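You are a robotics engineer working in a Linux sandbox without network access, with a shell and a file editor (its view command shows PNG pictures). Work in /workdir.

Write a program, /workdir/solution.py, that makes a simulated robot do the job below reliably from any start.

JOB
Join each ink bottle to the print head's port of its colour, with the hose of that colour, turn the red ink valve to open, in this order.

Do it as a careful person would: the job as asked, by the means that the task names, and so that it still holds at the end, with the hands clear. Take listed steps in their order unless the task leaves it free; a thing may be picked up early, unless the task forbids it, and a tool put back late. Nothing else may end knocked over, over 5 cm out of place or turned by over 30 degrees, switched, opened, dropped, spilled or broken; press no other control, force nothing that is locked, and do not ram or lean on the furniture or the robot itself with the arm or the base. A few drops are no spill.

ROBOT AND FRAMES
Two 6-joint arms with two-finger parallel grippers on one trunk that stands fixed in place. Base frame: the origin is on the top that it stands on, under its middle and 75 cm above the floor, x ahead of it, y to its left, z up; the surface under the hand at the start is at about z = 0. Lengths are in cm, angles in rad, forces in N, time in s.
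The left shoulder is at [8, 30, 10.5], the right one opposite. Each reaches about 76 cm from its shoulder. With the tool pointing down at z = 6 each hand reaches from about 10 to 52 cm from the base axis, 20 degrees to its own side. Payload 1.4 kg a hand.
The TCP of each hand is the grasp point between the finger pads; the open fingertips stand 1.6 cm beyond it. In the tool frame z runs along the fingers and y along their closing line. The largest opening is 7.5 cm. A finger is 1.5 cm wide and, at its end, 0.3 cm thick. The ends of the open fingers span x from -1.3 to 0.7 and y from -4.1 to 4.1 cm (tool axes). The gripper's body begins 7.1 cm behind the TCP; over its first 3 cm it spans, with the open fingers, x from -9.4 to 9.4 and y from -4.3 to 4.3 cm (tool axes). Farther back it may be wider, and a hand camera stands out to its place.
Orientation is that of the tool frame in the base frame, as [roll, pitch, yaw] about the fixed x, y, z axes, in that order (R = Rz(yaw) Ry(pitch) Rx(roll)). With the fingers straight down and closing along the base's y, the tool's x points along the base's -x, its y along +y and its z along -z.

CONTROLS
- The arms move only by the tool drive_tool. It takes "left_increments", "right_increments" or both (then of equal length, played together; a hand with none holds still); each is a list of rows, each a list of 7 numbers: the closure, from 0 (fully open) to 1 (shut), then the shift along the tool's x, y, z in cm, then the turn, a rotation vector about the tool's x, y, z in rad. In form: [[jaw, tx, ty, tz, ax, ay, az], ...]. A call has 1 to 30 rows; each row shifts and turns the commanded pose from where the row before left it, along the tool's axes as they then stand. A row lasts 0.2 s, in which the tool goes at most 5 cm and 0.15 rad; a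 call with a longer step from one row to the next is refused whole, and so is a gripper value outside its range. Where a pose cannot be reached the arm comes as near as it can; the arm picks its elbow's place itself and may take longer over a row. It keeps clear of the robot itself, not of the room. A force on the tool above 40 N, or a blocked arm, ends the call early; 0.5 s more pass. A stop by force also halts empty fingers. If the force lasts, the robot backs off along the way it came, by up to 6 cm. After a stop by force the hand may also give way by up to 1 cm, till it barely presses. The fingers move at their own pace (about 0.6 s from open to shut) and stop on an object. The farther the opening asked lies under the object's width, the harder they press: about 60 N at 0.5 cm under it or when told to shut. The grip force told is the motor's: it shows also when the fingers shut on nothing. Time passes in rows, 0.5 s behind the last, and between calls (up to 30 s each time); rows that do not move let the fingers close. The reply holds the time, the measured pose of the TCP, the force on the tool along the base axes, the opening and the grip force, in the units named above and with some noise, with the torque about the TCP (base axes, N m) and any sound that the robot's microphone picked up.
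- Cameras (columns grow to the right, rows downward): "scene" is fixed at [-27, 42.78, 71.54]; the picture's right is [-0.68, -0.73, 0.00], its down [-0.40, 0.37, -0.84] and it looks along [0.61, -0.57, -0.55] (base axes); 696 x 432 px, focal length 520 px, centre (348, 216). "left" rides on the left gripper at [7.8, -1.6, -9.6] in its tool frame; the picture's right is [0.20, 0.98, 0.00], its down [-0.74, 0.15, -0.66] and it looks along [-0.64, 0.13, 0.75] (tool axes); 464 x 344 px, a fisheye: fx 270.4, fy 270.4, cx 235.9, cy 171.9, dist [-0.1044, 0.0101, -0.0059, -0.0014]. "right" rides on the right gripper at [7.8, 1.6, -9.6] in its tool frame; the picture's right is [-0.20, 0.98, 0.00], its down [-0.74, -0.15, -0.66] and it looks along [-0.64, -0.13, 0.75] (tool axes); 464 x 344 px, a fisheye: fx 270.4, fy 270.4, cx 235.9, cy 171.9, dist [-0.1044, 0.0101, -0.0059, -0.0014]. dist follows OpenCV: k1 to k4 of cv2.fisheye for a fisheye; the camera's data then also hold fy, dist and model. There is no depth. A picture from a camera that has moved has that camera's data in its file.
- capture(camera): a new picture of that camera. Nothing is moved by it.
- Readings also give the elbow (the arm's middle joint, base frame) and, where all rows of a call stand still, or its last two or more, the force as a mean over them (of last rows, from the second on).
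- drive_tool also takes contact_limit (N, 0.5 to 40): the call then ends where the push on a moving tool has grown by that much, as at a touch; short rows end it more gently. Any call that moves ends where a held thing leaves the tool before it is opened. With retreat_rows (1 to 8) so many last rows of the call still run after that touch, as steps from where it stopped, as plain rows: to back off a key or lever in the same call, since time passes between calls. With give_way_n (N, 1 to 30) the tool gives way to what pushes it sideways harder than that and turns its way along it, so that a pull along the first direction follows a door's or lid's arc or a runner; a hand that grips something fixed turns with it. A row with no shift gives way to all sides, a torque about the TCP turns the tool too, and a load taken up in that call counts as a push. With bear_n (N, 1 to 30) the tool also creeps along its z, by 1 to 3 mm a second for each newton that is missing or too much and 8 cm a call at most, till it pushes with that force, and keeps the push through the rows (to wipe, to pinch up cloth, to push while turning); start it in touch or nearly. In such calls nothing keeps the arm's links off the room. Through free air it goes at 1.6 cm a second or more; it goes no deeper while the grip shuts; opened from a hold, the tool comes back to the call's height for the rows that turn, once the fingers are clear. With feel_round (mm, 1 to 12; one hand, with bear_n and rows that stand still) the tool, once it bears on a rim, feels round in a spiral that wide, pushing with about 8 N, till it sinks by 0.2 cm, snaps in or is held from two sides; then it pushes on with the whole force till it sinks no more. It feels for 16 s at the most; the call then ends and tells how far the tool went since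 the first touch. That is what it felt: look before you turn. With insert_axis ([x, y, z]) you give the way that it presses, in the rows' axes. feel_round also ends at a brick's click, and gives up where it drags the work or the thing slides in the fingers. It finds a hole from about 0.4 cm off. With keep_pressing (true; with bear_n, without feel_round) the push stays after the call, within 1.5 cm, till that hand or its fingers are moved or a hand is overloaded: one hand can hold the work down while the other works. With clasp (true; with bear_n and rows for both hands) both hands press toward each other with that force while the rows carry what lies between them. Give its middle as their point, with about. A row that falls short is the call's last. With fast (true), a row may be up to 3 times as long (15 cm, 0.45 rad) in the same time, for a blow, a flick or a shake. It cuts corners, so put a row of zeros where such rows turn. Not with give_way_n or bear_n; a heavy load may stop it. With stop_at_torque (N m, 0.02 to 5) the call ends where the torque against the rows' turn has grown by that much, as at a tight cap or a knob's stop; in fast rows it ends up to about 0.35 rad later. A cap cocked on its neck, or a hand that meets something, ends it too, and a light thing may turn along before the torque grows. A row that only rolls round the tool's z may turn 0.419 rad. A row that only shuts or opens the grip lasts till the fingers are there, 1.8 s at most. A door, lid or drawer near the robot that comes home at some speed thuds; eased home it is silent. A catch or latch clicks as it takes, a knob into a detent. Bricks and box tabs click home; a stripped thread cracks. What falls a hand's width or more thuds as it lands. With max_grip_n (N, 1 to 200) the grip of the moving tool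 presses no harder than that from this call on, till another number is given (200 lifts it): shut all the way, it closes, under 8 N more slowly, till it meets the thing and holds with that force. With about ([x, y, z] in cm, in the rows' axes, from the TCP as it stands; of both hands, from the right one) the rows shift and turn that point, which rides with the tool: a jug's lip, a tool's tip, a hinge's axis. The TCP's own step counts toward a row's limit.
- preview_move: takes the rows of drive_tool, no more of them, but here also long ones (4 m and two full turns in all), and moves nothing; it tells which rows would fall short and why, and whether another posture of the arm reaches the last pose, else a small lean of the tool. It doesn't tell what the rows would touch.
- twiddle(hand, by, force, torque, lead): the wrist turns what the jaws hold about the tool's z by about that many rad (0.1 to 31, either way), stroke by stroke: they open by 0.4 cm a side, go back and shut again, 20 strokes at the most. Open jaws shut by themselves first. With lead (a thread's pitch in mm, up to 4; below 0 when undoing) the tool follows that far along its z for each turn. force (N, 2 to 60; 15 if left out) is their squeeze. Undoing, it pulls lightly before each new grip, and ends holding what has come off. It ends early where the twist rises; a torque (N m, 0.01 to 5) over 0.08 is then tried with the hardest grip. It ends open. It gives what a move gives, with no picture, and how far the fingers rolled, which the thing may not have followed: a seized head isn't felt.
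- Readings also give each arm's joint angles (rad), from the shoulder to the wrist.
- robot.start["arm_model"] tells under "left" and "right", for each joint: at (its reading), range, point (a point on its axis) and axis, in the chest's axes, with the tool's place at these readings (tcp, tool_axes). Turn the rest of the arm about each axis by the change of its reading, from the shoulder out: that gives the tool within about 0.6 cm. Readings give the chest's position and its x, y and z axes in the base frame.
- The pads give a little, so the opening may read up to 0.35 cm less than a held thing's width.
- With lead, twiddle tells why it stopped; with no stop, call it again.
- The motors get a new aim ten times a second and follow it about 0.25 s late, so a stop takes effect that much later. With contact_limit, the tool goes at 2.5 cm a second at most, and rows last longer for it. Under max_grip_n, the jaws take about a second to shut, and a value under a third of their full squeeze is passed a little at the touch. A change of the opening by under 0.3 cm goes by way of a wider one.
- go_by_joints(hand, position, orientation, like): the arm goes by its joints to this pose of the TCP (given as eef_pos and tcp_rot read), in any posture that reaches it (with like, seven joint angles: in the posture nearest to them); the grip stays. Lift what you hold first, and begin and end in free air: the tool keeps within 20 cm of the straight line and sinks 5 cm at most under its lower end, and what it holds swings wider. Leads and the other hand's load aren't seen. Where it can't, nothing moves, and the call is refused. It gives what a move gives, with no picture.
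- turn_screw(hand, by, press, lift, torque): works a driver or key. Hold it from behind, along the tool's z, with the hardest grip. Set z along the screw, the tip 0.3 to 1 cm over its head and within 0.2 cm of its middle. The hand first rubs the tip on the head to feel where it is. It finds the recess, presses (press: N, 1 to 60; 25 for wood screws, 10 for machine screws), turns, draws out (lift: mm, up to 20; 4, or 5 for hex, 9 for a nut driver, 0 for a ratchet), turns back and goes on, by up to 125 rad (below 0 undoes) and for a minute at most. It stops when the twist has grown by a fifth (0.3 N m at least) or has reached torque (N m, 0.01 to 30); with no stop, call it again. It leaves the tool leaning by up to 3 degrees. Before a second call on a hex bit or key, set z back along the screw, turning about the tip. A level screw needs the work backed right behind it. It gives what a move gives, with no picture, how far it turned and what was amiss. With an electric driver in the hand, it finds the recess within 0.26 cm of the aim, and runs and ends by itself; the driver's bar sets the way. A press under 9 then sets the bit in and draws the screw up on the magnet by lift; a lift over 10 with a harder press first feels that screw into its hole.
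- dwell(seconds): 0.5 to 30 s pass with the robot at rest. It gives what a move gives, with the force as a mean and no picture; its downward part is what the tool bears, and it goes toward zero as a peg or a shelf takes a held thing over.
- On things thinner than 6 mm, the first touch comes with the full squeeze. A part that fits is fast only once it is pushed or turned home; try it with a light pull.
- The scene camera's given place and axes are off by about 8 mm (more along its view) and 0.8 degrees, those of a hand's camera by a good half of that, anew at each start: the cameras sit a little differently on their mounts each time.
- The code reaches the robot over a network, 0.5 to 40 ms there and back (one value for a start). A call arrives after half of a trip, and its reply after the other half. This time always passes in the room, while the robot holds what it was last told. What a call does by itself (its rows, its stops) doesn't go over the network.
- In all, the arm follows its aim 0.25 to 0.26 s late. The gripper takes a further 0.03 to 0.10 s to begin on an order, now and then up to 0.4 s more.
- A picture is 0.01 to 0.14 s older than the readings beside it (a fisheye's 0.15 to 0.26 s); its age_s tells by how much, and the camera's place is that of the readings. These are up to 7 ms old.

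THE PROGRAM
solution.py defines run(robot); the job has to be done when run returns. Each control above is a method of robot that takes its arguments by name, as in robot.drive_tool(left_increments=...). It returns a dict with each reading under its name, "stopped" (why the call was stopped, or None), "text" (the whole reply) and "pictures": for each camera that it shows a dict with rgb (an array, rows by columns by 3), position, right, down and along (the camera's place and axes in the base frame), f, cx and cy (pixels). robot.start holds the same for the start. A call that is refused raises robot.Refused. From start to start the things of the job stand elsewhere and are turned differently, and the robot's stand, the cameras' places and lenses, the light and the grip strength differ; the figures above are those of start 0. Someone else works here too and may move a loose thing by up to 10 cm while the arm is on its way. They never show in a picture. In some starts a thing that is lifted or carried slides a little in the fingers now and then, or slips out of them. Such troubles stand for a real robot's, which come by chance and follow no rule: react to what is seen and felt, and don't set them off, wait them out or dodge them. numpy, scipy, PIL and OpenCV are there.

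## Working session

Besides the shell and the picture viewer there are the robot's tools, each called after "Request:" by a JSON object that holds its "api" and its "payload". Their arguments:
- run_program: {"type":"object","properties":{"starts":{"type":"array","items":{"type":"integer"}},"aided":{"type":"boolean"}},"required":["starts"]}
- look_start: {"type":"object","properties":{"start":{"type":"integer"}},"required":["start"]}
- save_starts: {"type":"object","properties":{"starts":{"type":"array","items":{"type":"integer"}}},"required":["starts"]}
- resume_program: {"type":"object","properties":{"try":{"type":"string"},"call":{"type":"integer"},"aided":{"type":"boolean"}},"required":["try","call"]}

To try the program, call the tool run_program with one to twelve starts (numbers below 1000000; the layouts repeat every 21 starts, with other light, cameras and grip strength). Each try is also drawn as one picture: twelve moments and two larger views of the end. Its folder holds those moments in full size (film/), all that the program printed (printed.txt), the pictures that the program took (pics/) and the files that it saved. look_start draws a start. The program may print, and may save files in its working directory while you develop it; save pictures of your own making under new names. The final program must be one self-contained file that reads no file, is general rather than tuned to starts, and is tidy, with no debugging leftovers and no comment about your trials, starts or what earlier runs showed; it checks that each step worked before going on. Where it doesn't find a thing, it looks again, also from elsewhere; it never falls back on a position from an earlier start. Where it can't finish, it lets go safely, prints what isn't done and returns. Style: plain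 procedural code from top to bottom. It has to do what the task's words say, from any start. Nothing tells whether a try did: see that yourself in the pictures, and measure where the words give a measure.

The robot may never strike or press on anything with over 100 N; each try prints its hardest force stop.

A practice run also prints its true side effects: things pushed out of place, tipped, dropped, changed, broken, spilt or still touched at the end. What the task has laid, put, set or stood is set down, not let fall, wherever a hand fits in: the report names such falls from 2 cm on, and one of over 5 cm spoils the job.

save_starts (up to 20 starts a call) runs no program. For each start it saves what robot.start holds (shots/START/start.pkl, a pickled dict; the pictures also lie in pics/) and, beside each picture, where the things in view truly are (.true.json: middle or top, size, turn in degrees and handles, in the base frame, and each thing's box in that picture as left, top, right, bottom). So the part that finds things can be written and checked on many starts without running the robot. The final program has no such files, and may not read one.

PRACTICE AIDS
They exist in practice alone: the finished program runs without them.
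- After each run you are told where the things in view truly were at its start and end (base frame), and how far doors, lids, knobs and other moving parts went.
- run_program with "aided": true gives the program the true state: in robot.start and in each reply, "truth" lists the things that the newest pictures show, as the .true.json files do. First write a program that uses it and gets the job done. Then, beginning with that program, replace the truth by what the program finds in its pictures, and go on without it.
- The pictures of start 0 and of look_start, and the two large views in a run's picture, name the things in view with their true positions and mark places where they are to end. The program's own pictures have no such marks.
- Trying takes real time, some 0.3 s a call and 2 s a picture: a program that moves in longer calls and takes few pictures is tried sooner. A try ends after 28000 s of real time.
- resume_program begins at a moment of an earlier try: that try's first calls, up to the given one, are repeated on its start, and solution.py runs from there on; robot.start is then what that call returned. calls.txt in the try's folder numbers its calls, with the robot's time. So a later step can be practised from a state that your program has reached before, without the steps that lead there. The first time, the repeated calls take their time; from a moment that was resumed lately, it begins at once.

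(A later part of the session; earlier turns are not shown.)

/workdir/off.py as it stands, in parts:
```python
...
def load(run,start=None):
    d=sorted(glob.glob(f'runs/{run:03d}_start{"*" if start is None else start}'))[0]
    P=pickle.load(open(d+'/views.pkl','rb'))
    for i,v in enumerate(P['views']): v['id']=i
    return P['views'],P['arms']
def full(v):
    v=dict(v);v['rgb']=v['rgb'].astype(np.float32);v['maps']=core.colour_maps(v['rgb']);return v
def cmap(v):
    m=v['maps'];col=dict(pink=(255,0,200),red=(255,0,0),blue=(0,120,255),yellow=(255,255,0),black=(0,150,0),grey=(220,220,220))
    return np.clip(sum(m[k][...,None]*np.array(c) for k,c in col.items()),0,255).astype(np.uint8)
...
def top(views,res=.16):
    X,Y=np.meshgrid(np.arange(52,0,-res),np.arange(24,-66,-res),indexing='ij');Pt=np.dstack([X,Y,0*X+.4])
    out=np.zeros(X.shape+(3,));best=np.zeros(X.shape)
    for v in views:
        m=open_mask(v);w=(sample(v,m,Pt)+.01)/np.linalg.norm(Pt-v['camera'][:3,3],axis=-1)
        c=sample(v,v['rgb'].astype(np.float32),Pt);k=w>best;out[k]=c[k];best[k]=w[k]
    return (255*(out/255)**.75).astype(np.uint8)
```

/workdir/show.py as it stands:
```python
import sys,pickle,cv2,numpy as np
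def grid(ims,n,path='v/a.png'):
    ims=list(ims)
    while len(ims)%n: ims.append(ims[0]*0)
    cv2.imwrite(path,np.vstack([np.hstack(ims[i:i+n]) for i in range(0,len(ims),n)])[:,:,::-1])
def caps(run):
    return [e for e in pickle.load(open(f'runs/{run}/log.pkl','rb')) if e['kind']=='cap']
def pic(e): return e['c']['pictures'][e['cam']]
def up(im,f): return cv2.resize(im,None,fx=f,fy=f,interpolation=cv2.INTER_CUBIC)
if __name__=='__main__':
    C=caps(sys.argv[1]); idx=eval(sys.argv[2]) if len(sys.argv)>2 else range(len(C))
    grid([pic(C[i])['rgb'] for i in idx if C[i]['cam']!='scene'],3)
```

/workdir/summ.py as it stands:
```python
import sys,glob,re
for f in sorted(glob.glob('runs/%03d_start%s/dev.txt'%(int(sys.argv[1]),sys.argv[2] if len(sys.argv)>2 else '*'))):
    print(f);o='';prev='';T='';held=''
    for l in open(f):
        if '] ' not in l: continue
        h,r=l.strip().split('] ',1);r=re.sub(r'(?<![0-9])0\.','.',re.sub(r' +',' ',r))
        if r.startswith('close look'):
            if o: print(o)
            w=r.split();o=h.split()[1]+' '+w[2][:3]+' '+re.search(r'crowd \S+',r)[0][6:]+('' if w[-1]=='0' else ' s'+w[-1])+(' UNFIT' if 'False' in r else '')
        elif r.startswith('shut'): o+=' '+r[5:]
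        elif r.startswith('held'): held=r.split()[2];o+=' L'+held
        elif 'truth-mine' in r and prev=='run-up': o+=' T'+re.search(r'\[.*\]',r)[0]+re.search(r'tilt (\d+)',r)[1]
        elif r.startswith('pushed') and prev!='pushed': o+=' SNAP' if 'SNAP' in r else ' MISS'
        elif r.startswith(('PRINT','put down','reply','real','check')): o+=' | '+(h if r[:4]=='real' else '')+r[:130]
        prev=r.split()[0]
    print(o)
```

```bash
cd /workdir; python3 summ.py 21
```

```text
runs/021_start0/dev.txt
v47 pin .00 s20 UNFIT [-.32 -.08 .45] 1.13 | put down [ 36.67 -59.86 . ] -59.944284644338445
v54 blu .00 [-.32 -.04 .12] 1.13 L37.0 T[ .14 .07 -.15]90 SNAP
v61 blu .00 [-.28 .15 .05] 1.13 L37.8 T[.07 .06 .01]90 SNAP
v68 pin .00 [-.37 .07 .08] 1.13 L37.3 T[ .01 -. -.12]89 SNAP | PRINT Trying again: no plug was found within reach
v81 pin .15 s10 [ .74 -.11 1.38] .0 | PRINT Trying again: a plug was not in the fingers
v88 pin .23 s10 [.77 .01 1.45] .0 | PRINT Trying again: a plug was not in the fingers
v95 bla .00 [-.21 .05 .09] 1.13 L37.5 T[ .17 .09 -. ]89 SNAP
v102 pin .24 s10 [ .73 -.21 1.31] .0 | PRINT Trying again: a plug was not in the fingers
v109 bla .00 [-.36 .01 .02] 1.13 L37.8 T[ .12 .03 -.08]90 SNAP | PRINT Trying again: no plug was found within reach | PRINT Trying again: a plug was not where it had been seen | PRINT Trying again: a plug was not where it had been seen
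v136 yel .00 [-.41 -.12 .06] 1.13 L36.5 T[ .02 -.02 -.09]89 SNAP | PRINT Trying again: a plug was not where it had been seen | PRINT Trying again: a plug was not where it had been seen | PRINT Trying again: a plug was not where it had been seen
v164 gre .00 [-.32 -.02 .03] 1.13 L37.3 T[ .14 -.05 -.01]89 SNAP | PRINT Trying again: a plug was not where it had been seen | PRINT Trying again: a plug was not where it had been seen
v185 gre .00 [-.32 -.03 .12] 1.13 L37.3 T[-.15 -.01 .13]89 SNAP | PRINT Trying again: a plug was not where it had been seen | PRINT Trying again: a plug was not where it had been seen | PRINT Trying again: a plug was not where it had been seen | PRINT Trying again: a plug was not where it had been seen | PRINT Trying again: a plug was not where it had been seen | PRINT Trying again: a plug was not where it had been seen | PRINT Trying again: a plug was not where it had been seen | PRINT Trying again: a plug was not where it had been seen | PRINT Trying again: a plug was not where it had been seen | PRINT Trying again: a plug was not where it had been seen | PRINT Trying again: a plug was not where it had been seen | PRINT Trying again: a plug was not where it had been seen | PRINT Trying again: a plug was not where it had been seen | PRINT Trying again: a plug was not where it had been seen | PRINT Trying again: a plug was not where it had been seen | PRINT Trying again: a plug was not where it had been seen | PRINT Trying again: a plug was not where it had been seen | PRINT Trying again: a plug was not where it had been seen | PRINT Trying again: a plug was not where it had been seen | PRINT Trying again: a plug was not where it had been seen | PRINT Trying again: a plug was not where it had been seen | PRINT Trying again: a plug was not where it had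 been seen | PRINT Trying again: a plug was not where it had been seen | PRINT Trying again: a plug was not where it had been seen | PRINT Stopped: not every plug went in | [c1036 v353 1644sreal 1727 cpu 73
runs/021_start10/dev.txt
v47 pin .00 [-.43 .08 .07] 1.16 L36.5 T[-.09 -.03 .08]89 SNAP
v54 pin .00 [-.66 -.2 .1 ] 1.12 L37.4 T[-.15 .01 .09]89 SNAP
v61 gre .00 [-.41 -.14 .1 ] 1.16 L36.6 T[-.18 . .17]89 SNAP
v68 gre .00 [-.32 -.17 .22] 1.12 L38.1 T[-.32 -. .16]90 MISS L37.7 T[-.46 -.08 .14]90 MISS L37.5 T[-.39 .03 .12]89 SNAP
v79 bla .00 [-.28 .04 .07] 1.16 L37.0 T[-.04 .12 -.05]89 SNAP | reply ["right hand out of reach, approached as far as the arm can: row 1 (row 1: the arm can't take that pose from this posture; s | PRINT Trying again: a pose was out of reach
v89 blu .00 [-.45 -.16 .1 ] 1.16 L37.2 T[ .03 .03 -.13]89 SNAP
v96 blu .00 [-.34 -.12 .01] 1.16 L38.0 T[-.03 -.05 .07]89 SNAP
v103 yel .00 [-.11 .12 .1 ] 1.16 L37.3 T[ .04 -.01 -.05]89 SNAP
v110 yel .00 [-.37 -.16 .07] 1.16 L37.3 T[-.22 -.06 .02]90 SNAP | PRINT Trying again: no plug was found within reach
v123 bla .00 [-.32 -.16 .11] 1.12 L36.4 T[-.09 .02 .06]87 MISS L35.8 T[-.05 .15 -.04]87 MISS L35.5 T[-.12 .08 .06]85 MISS | put down [ 37.61 -24.28 . ] -59.537216701474584
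v137 bla .00 [-.23 .25 .02] 1.16 L46.9 | reply ['heard: pop'] T[-.04 .04 -.15]84 MISS L49.5 | put down [ 38.44 -27.59 . ] -59.537216701474584
v147 bla .00 [-.31 .38 .07] 1.16 L48.8 | put down [ 31.19 -43.73 . ] -59.537216701474584
v155 bla .00 [-.76 .1 .1 ] 1.16 L46.1 T[-. .09 -.03]88 SNAP | reply ["right hand out of reach, approached as far as the arm can: row 1 (row 1: the arm can't take that pose from this posture; s | PRINT Trying again: a pose was out of reach | PRINT Trying again: no plug was found within reach
v171 bla .01 s10 [-.54 .12 .22] 1.16 L33.2 T[ .14 -.04 -.2 ]84 MISS L34.5 T[-.01 .04 -.08]85 MISS L34.5 T[ .16 . -.2 ]85 MISS | put down [ 35.69 -46.83 . ] -59.537216701474584 | PRINT Trying again: a plug was not where it had been seen | PRINT Trying again: a plug was not where it had been seen | PRINT Trying again: a plug was not where it had been seen | PRINT Trying again: a plug was not where it had been seen | PRINT Trying again: a plug was not where it had been seen | PRINT Trying again: a plug was not where it had been seen | PRINT Trying again: a plug was not where it had been seen | PRINT Trying again: a plug was not where it had been seen
v241 bla .47 [-.08 .26 .24] 1.12 L39.8 | put down [ 34.78 -48.44 . ] -59.537216701474584 | PRINT Trying again: a plug was not where it had been seen | PRINT Trying again: a plug was not where it had been seen | PRINT Trying again: a plug was not where it had been seen | PRINT Trying again: a plug was not where it had been seen | PRINT Trying again: a plug was not where it had been seen | PRINT Trying again: a plug was not where it had been seen | PRINT Trying again: a plug was not where it had been seen | PRINT Trying again: a plug was not where it had been seen | PRINT Trying again: a plug was not where it had been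 seen | PRINT Trying again: a plug was not where it had been seen | PRINT Trying again: a plug was not where it had been seen | PRINT Trying again: a plug was not where it had been seen | PRINT Trying again: a plug was not where it had been seen | PRINT Trying again: a plug was not where it had been seen | PRINT Trying again: a plug was not where it had been seen | PRINT Trying again: a plug was not where it had been seen | PRINT Trying again: a plug was not where it had been seen | PRINT Trying again: a plug was not where it had been seen | PRINT Trying again: a plug was not where it had been seen | PRINT Trying again: a plug was not where it had been seen | PRINT Stopped: not every plug went in | [c1142 v382 1835sreal 2464 cpu 90
runs/021_start13/dev.txt
v47 pin .00 [-.39 .07 .01] 1.16 L37.2 T[ .12 .06 -.01]90 SNAP
v54 pin .00 [-.38 -.19 .16] 1.16 L37.7 T[-.01 .02 .05]90 SNAP
v61 blu .00 [-.37 .17 .02] 1.13 L38.6 T[-.05 .07 .06]91 SNAP
v68 blu .51 [ .56 -.43 1.27] .0 | PRINT Trying again: a plug was not in the fingers
v75 blu .58 [ .2 -.53 .71] 1.11 L39.3 T[-.23 .04 -.02]89 SNAP
v82 bla .00 [-.27 .17 .05] 1.11 L37.4 T[ .11 -.02 -.01]90 SNAP
v89 bla .00 [-.38 .04 .01] 1.16 L38.2 T[ .3 .04 -.15]90 SNAP
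v96 gre .00 [-.31 -.05 -. ] 1.16 L38.6 T[.09 .06 .06]90 SNAP
v103 gre .10 [ .76 -.93 2.37] .0 | PRINT Trying again: a plug was not in the fingers | PRINT Trying again: a plug was not where it had been seen
v117 gre .02 [ .58 -.84 1.88] .0 | PRINT Trying again: a plug was not in the fingers
v124 yel .00 [-.34 .09 .02] 1.16 L36.7 T[-.08 .04 -.02]89 SNAP
v131 gre .08 | reply ['heard: pop'] [ .18 -.16 .48] 1.13 L40.1 T[-.03 .04 .01]91 SNAP
v138 yel .00 [-.51 -.06 .05] 1.16 L38.0 T[-.05 .02 -.03]90 SNAP | [c492 v151 822sreal 1198 cpu 33
runs/021_start2/dev.txt
v47 pin .00 [-.57 -.27 .02] 1.14 L35.3 T[-.05 .04 .02]89 SNAP
v54 pin .00 [-.32 -.08 .13] 1.15 L37.1 T[-.24 -.08 .09]89 SNAP
v61 bla .00 [-.44 .11 .03] 1.15 L37.2 T[-.26 -.03 -.01]89 SNAP
v68 bla .35 [-.11 -.2 .11] 1.15 L38.4 T[-.08 -.03 -.08]90 SNAP
v75 yel .00 [-.46 .15 .08] 1.15 L36.8 T[-.11 .01 -.1 ]89 SNAP
v82 yel .20 [-.24 .06 .39] 1.14 L37.5 T[-.19 .04 .14]90 SNAP
v89 gre .00 [-.49 -.23 .03] 1.15 L36.1 T[-.29 . .12]89 SNAP
v96 gre .00 [.03 .23 .13] 1.15 L37.0 T[-.42 .09 .13]89 MISS L36.8 T[-.53 -.02 .1 ]89 MISS L36.6 T[-.58 .06 .2 ]89 MISS | put down [28.38 7.38 . ] 60.663341222246245
v110 gre .00 [ .17 -.04 .25] 1.15 L38.3 T[-.27 .04 .14]90 SNAP
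v117 blu .00 [-.39 .12 .02] 1.15 L36.7 T[-.08 .05 -.13]89 SNAP
v124 blu .00 [-.11 -.06 .07] 1.14 L37.9 T[-.07 -.03 -.01]90 SNAP | [c455 v137 798sreal 1154 cpu 29
runs/021_start3/dev.txt
v47 blu .10 s30 [-.49 .03 .43] 1.14 L36.3 T[ .16 -.01 .08]89 SNAP
v54 blu .00 [-.4 -.1 .04] 1.14 L37.5 T[-.12 -.05 -.08]90 SNAP
v61 pin .28 [.51 .43 1.24] .0 | PRINT Trying again: a plug was not in the fingers
v68 bla .00 [-.38 .02 .03] 1.16 L36.4 T[ .12 -.03 -.07]89 SNAP
v75 bla .00 [-.3 -.07 .06] 1.14 L37.6 T[.03 .04 .02]90 SNAP
v82 pin .39 [.63 .86 1.21] .0 | PRINT Trying again: a plug was not in the fingers
v89 yel .00 [-.42 -.13 .07] 1.16 L36.2 T[ .06 -.1 -.03]89 SNAP | PRINT Trying again: a plug was not where it had been seen | PRINT Trying again: a plug was not where it had been seen | PRINT Trying again: a plug was not where it had been seen
v117 pin .38 [.57 .49 1.26] .0 | PRINT Trying again: a plug was not in the fingers
v124 gre .06 s20 [-.3 .11 .46] 1.16 L35.7 T[-.14 .1 -.04]90 SNAP | PRINT Trying again: a plug was not where it had been seen
v138 gre .00 [-.22 .01 .14] 1.13 L37.4 T[-.21 .08 .11]89 SNAP | PRINT Trying again: a plug was not where it had been seen | PRINT Trying again: a plug was not where it had been seen | PRINT Trying again: a plug was not where it had been seen | PRINT Trying again: a plug was not where it had been seen
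v173 pin .00 [-.37 -.03 .06] 1.16 L37.1 T[-.06 -.07 .06]89 SNAP | PRINT Trying again: a plug was not where it had been seen
v187 pin .00 [-.33 .07 .12] 1.16 L37.4 T[-.1 -.01 .02]89 SNAP | PRINT Trying again: a plug was not where it had been seen | PRINT Trying again: a plug was not where it had been seen | PRINT Trying again: a plug was not where it had been seen | PRINT Trying again: a plug was not where it had been seen | PRINT Trying again: a plug was not where it had been seen | PRINT Trying again: a plug was not where it had been seen | PRINT Trying again: a plug was not where it had been seen | PRINT Trying again: a plug was not where it had been seen | PRINT Trying again: a plug was not where it had been seen | PRINT Trying again: a plug was not where it had been seen | PRINT Trying again: a plug was not where it had been seen | PRINT Trying again: a plug was not where it had been seen | PRINT Trying again: a plug was not where it had been seen | PRINT Trying again: a plug was not where it had been seen | PRINT Trying again: a plug was not where it had been seen | PRINT Trying again: a plug was not where it had been seen | PRINT Trying again: a plug was not where it had been seen | PRINT Trying again: a plug was not where it had been seen | PRINT Trying again: a plug was not where it had been seen | PRINT Trying again: a plug was not where it had been seen | PRINT Trying again: a plug was not where it had been seen | PRINT Trying again: a plug was not where it had been seen | PRINT Trying again: a plug was not where it had been seen | PRINT Trying again: a plug was not where it had been seen | PRINT Stopped: not every plug went in | [c1038 v355 1669sreal 1832 cpu 80
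runs/021_start4/dev.txt
v47 pin .00 [-.41 .18 .1 ] 1.16 L36.9 T[-.15 .1 .02]89 SNAP
v54 pin .00 [-.67 -.23 .08] 1.16 L36.8 T[-.17 . .07]90 SNAP
v61 blu .00 [-.48 -.01 .17] 1.16 L36.4 T[ .06 .09 -.07]89 SNAP
v68 blu .02 [-.64 .03 .04] 1.16 L38.2 T[-. . .01]90 SNAP
v75 bla .00 [-.42 -.19 .08] 1.12 L36.0 T[-.1 .07 -.02]89 SNAP
v82 bla .00 [-.76 .13 .07] 1.16 L37.4 T[-.2 -.06 .06]89 SNAP
v89 gre .00 [-.38 -.01 .05] 1.16 L35.5 T[-.28 .07 .01]89 SNAP
v96 gre .01 UNFIT
v97 gre .00 [-.63 .09 .12] 1.16 L37.2 T[-.22 -.02 . ]90 SNAP
v104 yel .00 [-.26 -.01 .11] 1.16 L37.0 T[ .08 -.01 -.04]89 SNAP
v111 yel .00 [-.47 .24 .01] 1.12 L37.4 T[-.07 -.08 .08]90 SNAP | [c400 v124 683sreal 967 cpu 30
```

```bash
cd /workdir; cat > t1.py <<'E'
from off import *
ims=[]
for s,sets in((0,[range(38,44),range(58,61),range(75,81)]),(3,[range(58,61),range(86,89),range(195,201)]),(10,[range(38,44),range(83,86),range(117,123)]),(13,[range(38,44),range(65,68),range(100,103)])):
    V,A=load(21,s)
    for ids in sets: ims.append(top([V[i] for i in ids if V[i]['opening']>7]))
G(ims,3)
E
python3 t1.py; grep -h "seen\|reply" runs/021_start10/dev.txt | grep -v PRINT| sed -n '6,7p;12,22p' | cut -c1-330
```

```text
[c254 v82 414s] reply ["right hand out of reach, approached as far as the arm can: row 1 (row 1: the arm can't take that pose from this posture; short by 0.0 cm and 0.052 rad)"]
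[c269 v88 437s] seen [('blue', [23.0, -50.0], 259, 0.97, 0.0), ('yellow', [18.0, -50.0], 267, 0.87, 0.0), ('blue', [28.0, 5.0], 90, 0.98, 0.02), ('black', [20.0, 6.0], 97, 0.96, 0.4), ('yellow', [19.0, 6.0], 86, 0.98, 0.44)]
[c374 v122 617s] seen [('black', [20.0, 6.0], 96, 0.95, 0.0)]
[c429 v136 729s] seen [('black', [40.0, -23.0], 325, 0.85, 0.0)]
[c440 v138 749s] reply ['heard: pop']
[c465 v146 794s] seen [('black', [39.0, -27.0], 319, 0.93, 0.0), ('black', [45.0, -41.0], 331, 0.84, 0.28)]
[c492 v154 839s] seen [('black', [32.0, -44.0], 283, 0.93, 0.0), ('black', [44.0, -41.0], 326, 0.79, 0.19)]
[c510 v158 876s] reply ["right hand out of reach, approached as far as the arm can: row 1 (row 1: the arm can't take that pose from this posture; short by 0.0 cm and 0.07 rad)"]
[c525 v164 897s] seen []
[c539 v170 915s] seen [('black', [44.0, -41.0], 339, 0.86, 0.39)]
[c593 v184 1024s] seen [('black', [39.0, -46.0], 293, 0.82, 0.08)]
[c612 v191 1051s] seen [('black', [39.0, -47.0], 294, 0.76, 0.11)]
[c631 v198 1079s] seen [('black', [39.0, -47.0], 297, 0.86, 0.2)]
```

View /workdir/v/a.png

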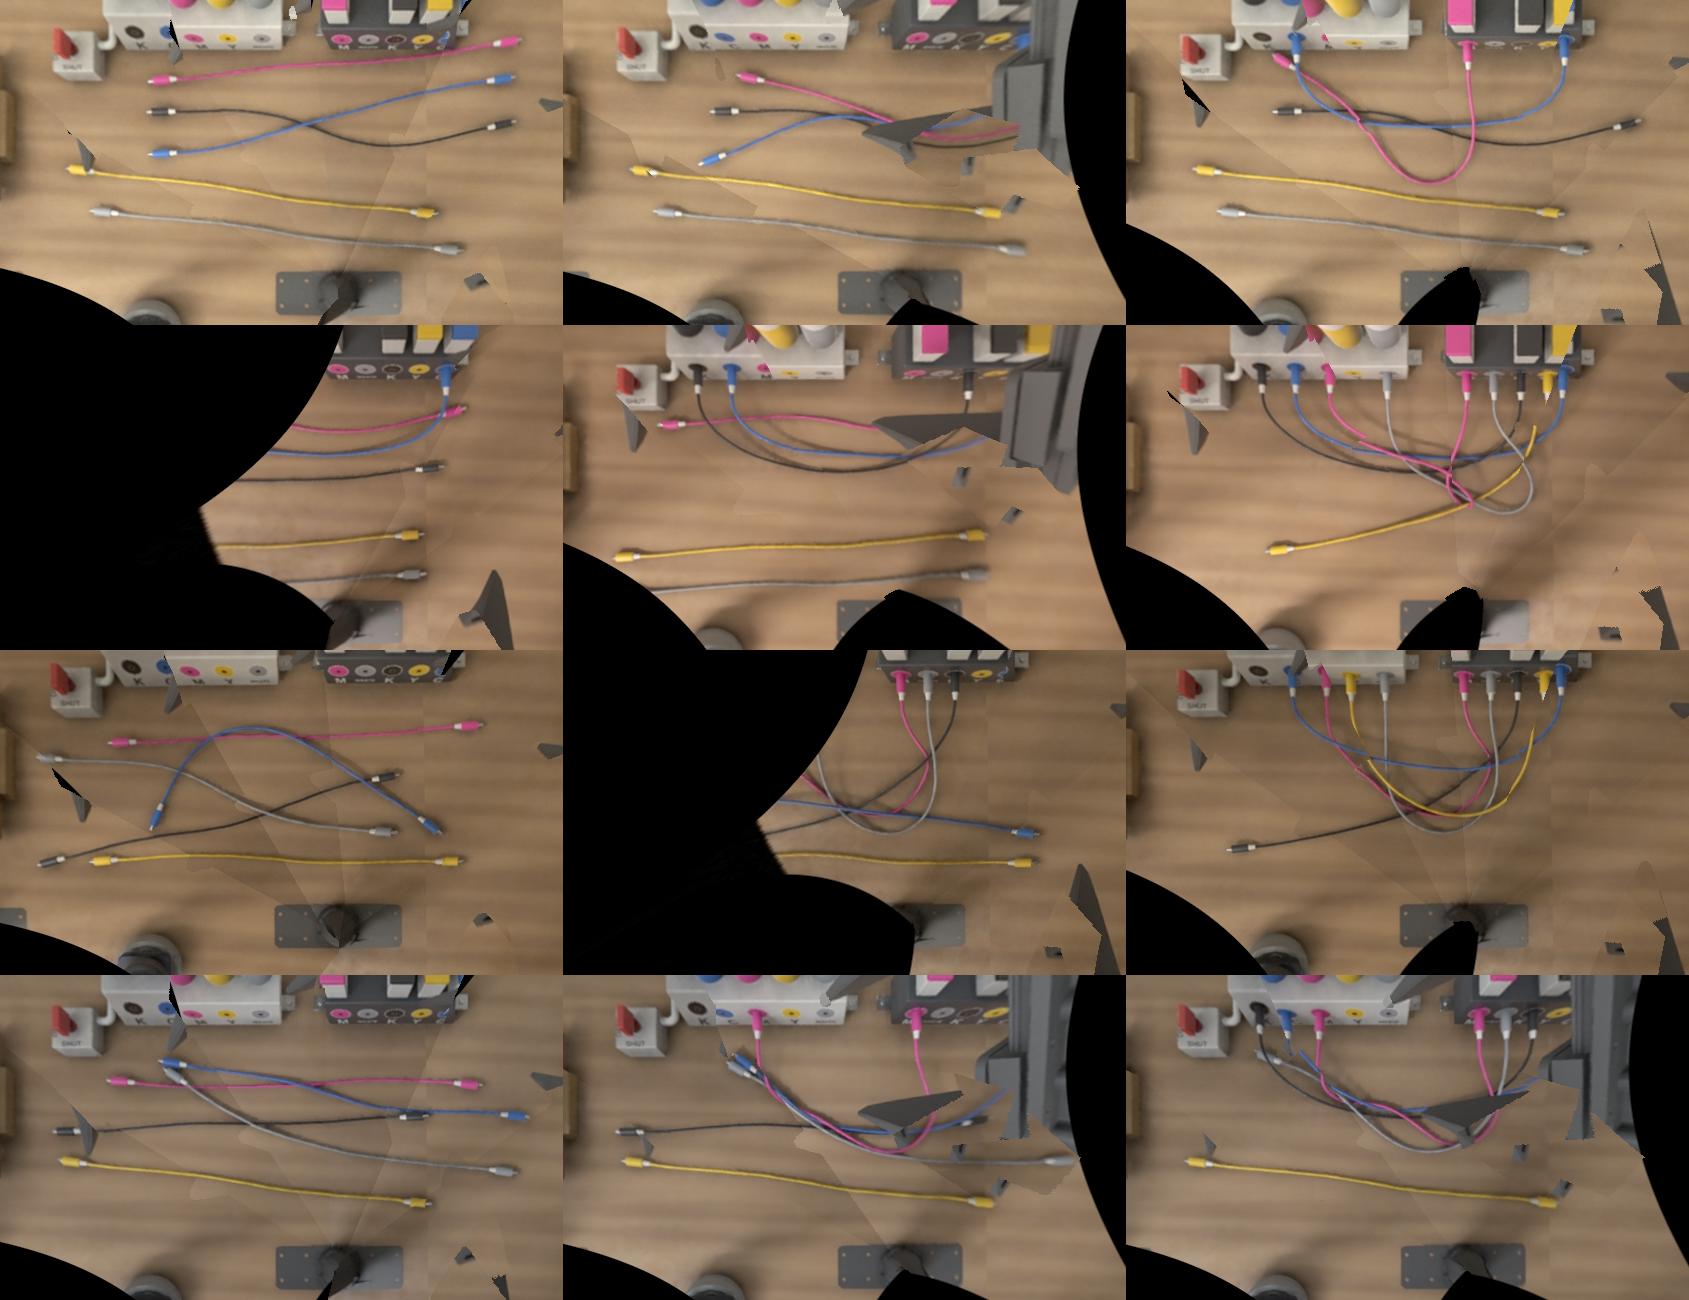

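```bash
cd /workdir && grep -B3 -m1 "reply" runs/021_start10/dev.txt | cut -c1-200; sed -n 251,255p runs/021_start10/calls.txt; grep -A3 "v200 .*seen" runs/021_start3/dev.txt | cut -c1-260; grep -c preview runs/021_start*/dev.txt; grep -A22 "v96 .*close" runs/021_start2/dev.txt | cut -c1-150; cat > t1.py <<'E'
from off import *
for s in (0,3,10,13):
    V,A=load(21,s);last={}
    for v in V:
        for t in v['truth'] or []:
            if 'plug' in t['name'] and t['centre'][0]>42.6 and t['centre'][2]>3:
                k=(t['name'][:4],t['centre'][1]>-25);x=t['centre'][0]
                if abs(last.get(k,43.7)-x)>.15: print(s,v['id'],k,t['centre'],t['tilt']);last[k]=x
E
python3 t1.py
```

```text
[c251 v81 408s]   truth-mine [-0.04  0.12 -0.05] tilt 89 mine -0.4
[c252 v81 413s] pushed [ 1.05 -0.09  0.04] [-6.3  1.3 -0.3] SNAP
[c253 v82 413s]   truth-mine [-0.05  0.09 -0.08] tilt 89 mine 0.2
[c254 v82 414s] reply ["right hand out of reach, approached as far as the arm can: row 1 (row 1: the arm can't take that pose from this posture; short by 0.0 cm and 0.052 rad)"]
251 408.3 s capture
252 413.1 s drive_tool
253 413.1 s capture
254 414.5 s drive_tool
255 415.4 s drive_tool
[c608 v200 998s] seen [('yellow', [16.0, -0.0], 98, 0.97, 0.0), ('yellow', [39.0, -42.0], 176, 0.6, 0.0)]
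[c612 v201 1006s] PRINT Trying again: a plug was not where it had been seen
[c627 v207 1028s] seen [('yellow', [16.0, -0.0], 96, 0.95, 0.0), ('yellow', [29.0, -39.0], 139, 0.66, 0.0), ('yellow', [40.0, -44.0], 170, 0.64, 0.0)]
[c631 v208 1033s] PRINT Trying again: a plug was not where it had been seen
runs/021_start0/dev.txt:0
runs/021_start10/dev.txt:0
runs/021_start13/dev.txt:0
runs/021_start2/dev.txt:0
runs/021_start3/dev.txt:0
runs/021_start4/dev.txt:0
[c309 v96 516s] close look grey [35.28 10.57  0.65] 52.0 score 1.00 crowd 0.00 moved 0.18 True side 0
[c312 v96 521s] shut [0.03 0.23 0.13] 1.15
[c315 v97 527s] grip [ 0.15 -0.06  0.05 -1.5  -0.57] edges 1.01 collar 1.11
[c315 v97 527s]   truth-mine [-0.35  0.02  0.13] tilt 91 mine 1.7
[c315 v97 527s] held lean 37.0 [-0.14  0.09 -0.55]
[c316 v97 530s] run-up [ 0.02  0.12 -0.2 ]
[c317 v97 534s] run-up [-0.07 -0.01 -0.2 ]
[c318 v97 537s] run-up [ 0.06  0.01 -0.08]
[c319 v98 537s]   truth-mine [-0.42  0.09  0.13] tilt 89 mine -0.0
[c320 v98 542s] pushed [0.53 0.09 0.04] [-4.4 -2.6 -1.5] no snap
[c321 v98 543s] pushed [-1.8   0.26  0.32] [ 2.7  0.8 -0.9] no snap
[c323 v99 545s] grip [ 0.15  0.07 -0.06 -0.18 -0.2 ] edges 1.03 collar 1.15
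[c323 v99 545s]   truth-mine [-0.54  0.08  0.16] tilt 89 mine 0.4
[c323 v99 545s] held lean 36.8 [-0.28  0.04 -0.45]
[c324 v99 549s] run-up [0.09 0.02 0.14]
[c325 v99 552s] run-up [-0.12 -0.09  0.03]
[c326 v100 552s]   truth-mine [-0.53 -0.02  0.1 ] tilt 89 mine -0.1
[c327 v100 557s] pushed [0.71 0.07 0.17] [-4.3 -0.4 -0.6] no snap
[c328 v100 558s] pushed [-1.98 -0.16  0.1 ] [ 0.6 -0.2 -0.1] no snap
[c330 v101 560s] grip [ 0.03 -0.02  0.03 -0.18  0.  ] edges 1.04 collar 1.19
[c330 v101 560s]   truth-mine [-0.58  0.02  0.12] tilt 89 mine 0.5
[c330 v101 560s] held lean 36.6 [-0.32  0.06 -0.47]
[c331 v101 564s] run-up [ 0.08 -0.06  0.1 ]
3 62 ('blue', False) [43.5, -46.0, 3.9] 94
10 126 ('blac', False) [43.5, -38.5, 3.8] 95
10 130 ('blac', False) [43.1, -38.8, 3.7] 99
10 158 ('blac', False) [43.7, -38.5, 4.0] 89
10 173 ('yell', False) [43.5, -42.2, 3.8] 95
10 178 ('blac', False) [43.5, -38.4, 4.1] 87
10 242 ('yell', False) [43.3, -42.4, 4.0] 89
13 104 ('blac', True) [43.3, 1.1, 3.8] 95
13 118 ('blac', True) [43.1, 1.2, 3.5] 104
```

```bash
cd /workdir && cat > t1.py <<'E'
from off import *
import re
R={}
for f in glob.glob('runs/021*/dev.txt'):
    L=open(f).read().split('\n')
    for i,l in enumerate(L):
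        if '] grip' in l and 'shut' in L[i-1] and 'truth' in L[i+1] and 'close' in L[i-2]:
            g,t=[np.array(re.findall(r'\[([^\]]*)\]',x)[1].split(),float) for x in (l,L[i+1])]
            R.setdefault(L[i-2].split()[5],[]).append([t[0],t[0]+g[0],t[2],t[2]-.3*g[0],t[1]])
for c,r in R.items(): print(c,np.mean(r,0),np.std(r,0))
r=np.vstack(list(R.values()));print(r.mean(0),r.std(0),(r[:,0]+r[:,1]).std()/2,(r[:,2]+r[:,3]).std()/2)
ims=[]
for s,ids in((3,[201,61]),(0,[353,81]),(13,[68,103]),(10,[185,199])):
    V,A=load(21,s)
    for i in ids:
        v=full(V[i]);ims+=[V[i]['rgb'][:200,40:420][::-1,::-1],cmap(v)[:200,40:420][::-1,::-1]]
G(ims,4)
E
python3 t1.py
```

```text
pink [-0.11 -0.12  0.    0.01  0.01] [0.1  0.08 0.04 0.04 0.04]
grey [-0.2  -0.06  0.05  0.01  0.02] [0.11 0.08 0.06 0.05 0.03]
black [-0.   -0.1  -0.03  0.   -0.  ] [0.21 0.45 0.06 0.12 0.05]
blue [-0.01  0.07 -0.03 -0.05 -0.01] [0.09 0.1  0.04 0.04 0.05]
yellow [-0.03 -0.02  0.01  0.   -0.01] [0.09 0.15 0.07 0.06 0.03]
[-0.07 -0.05  0.   -0.    0.  ] [0.16 0.26 0.06 0.08 0.04] 0.17791850605568374 0.06042511339521127
```

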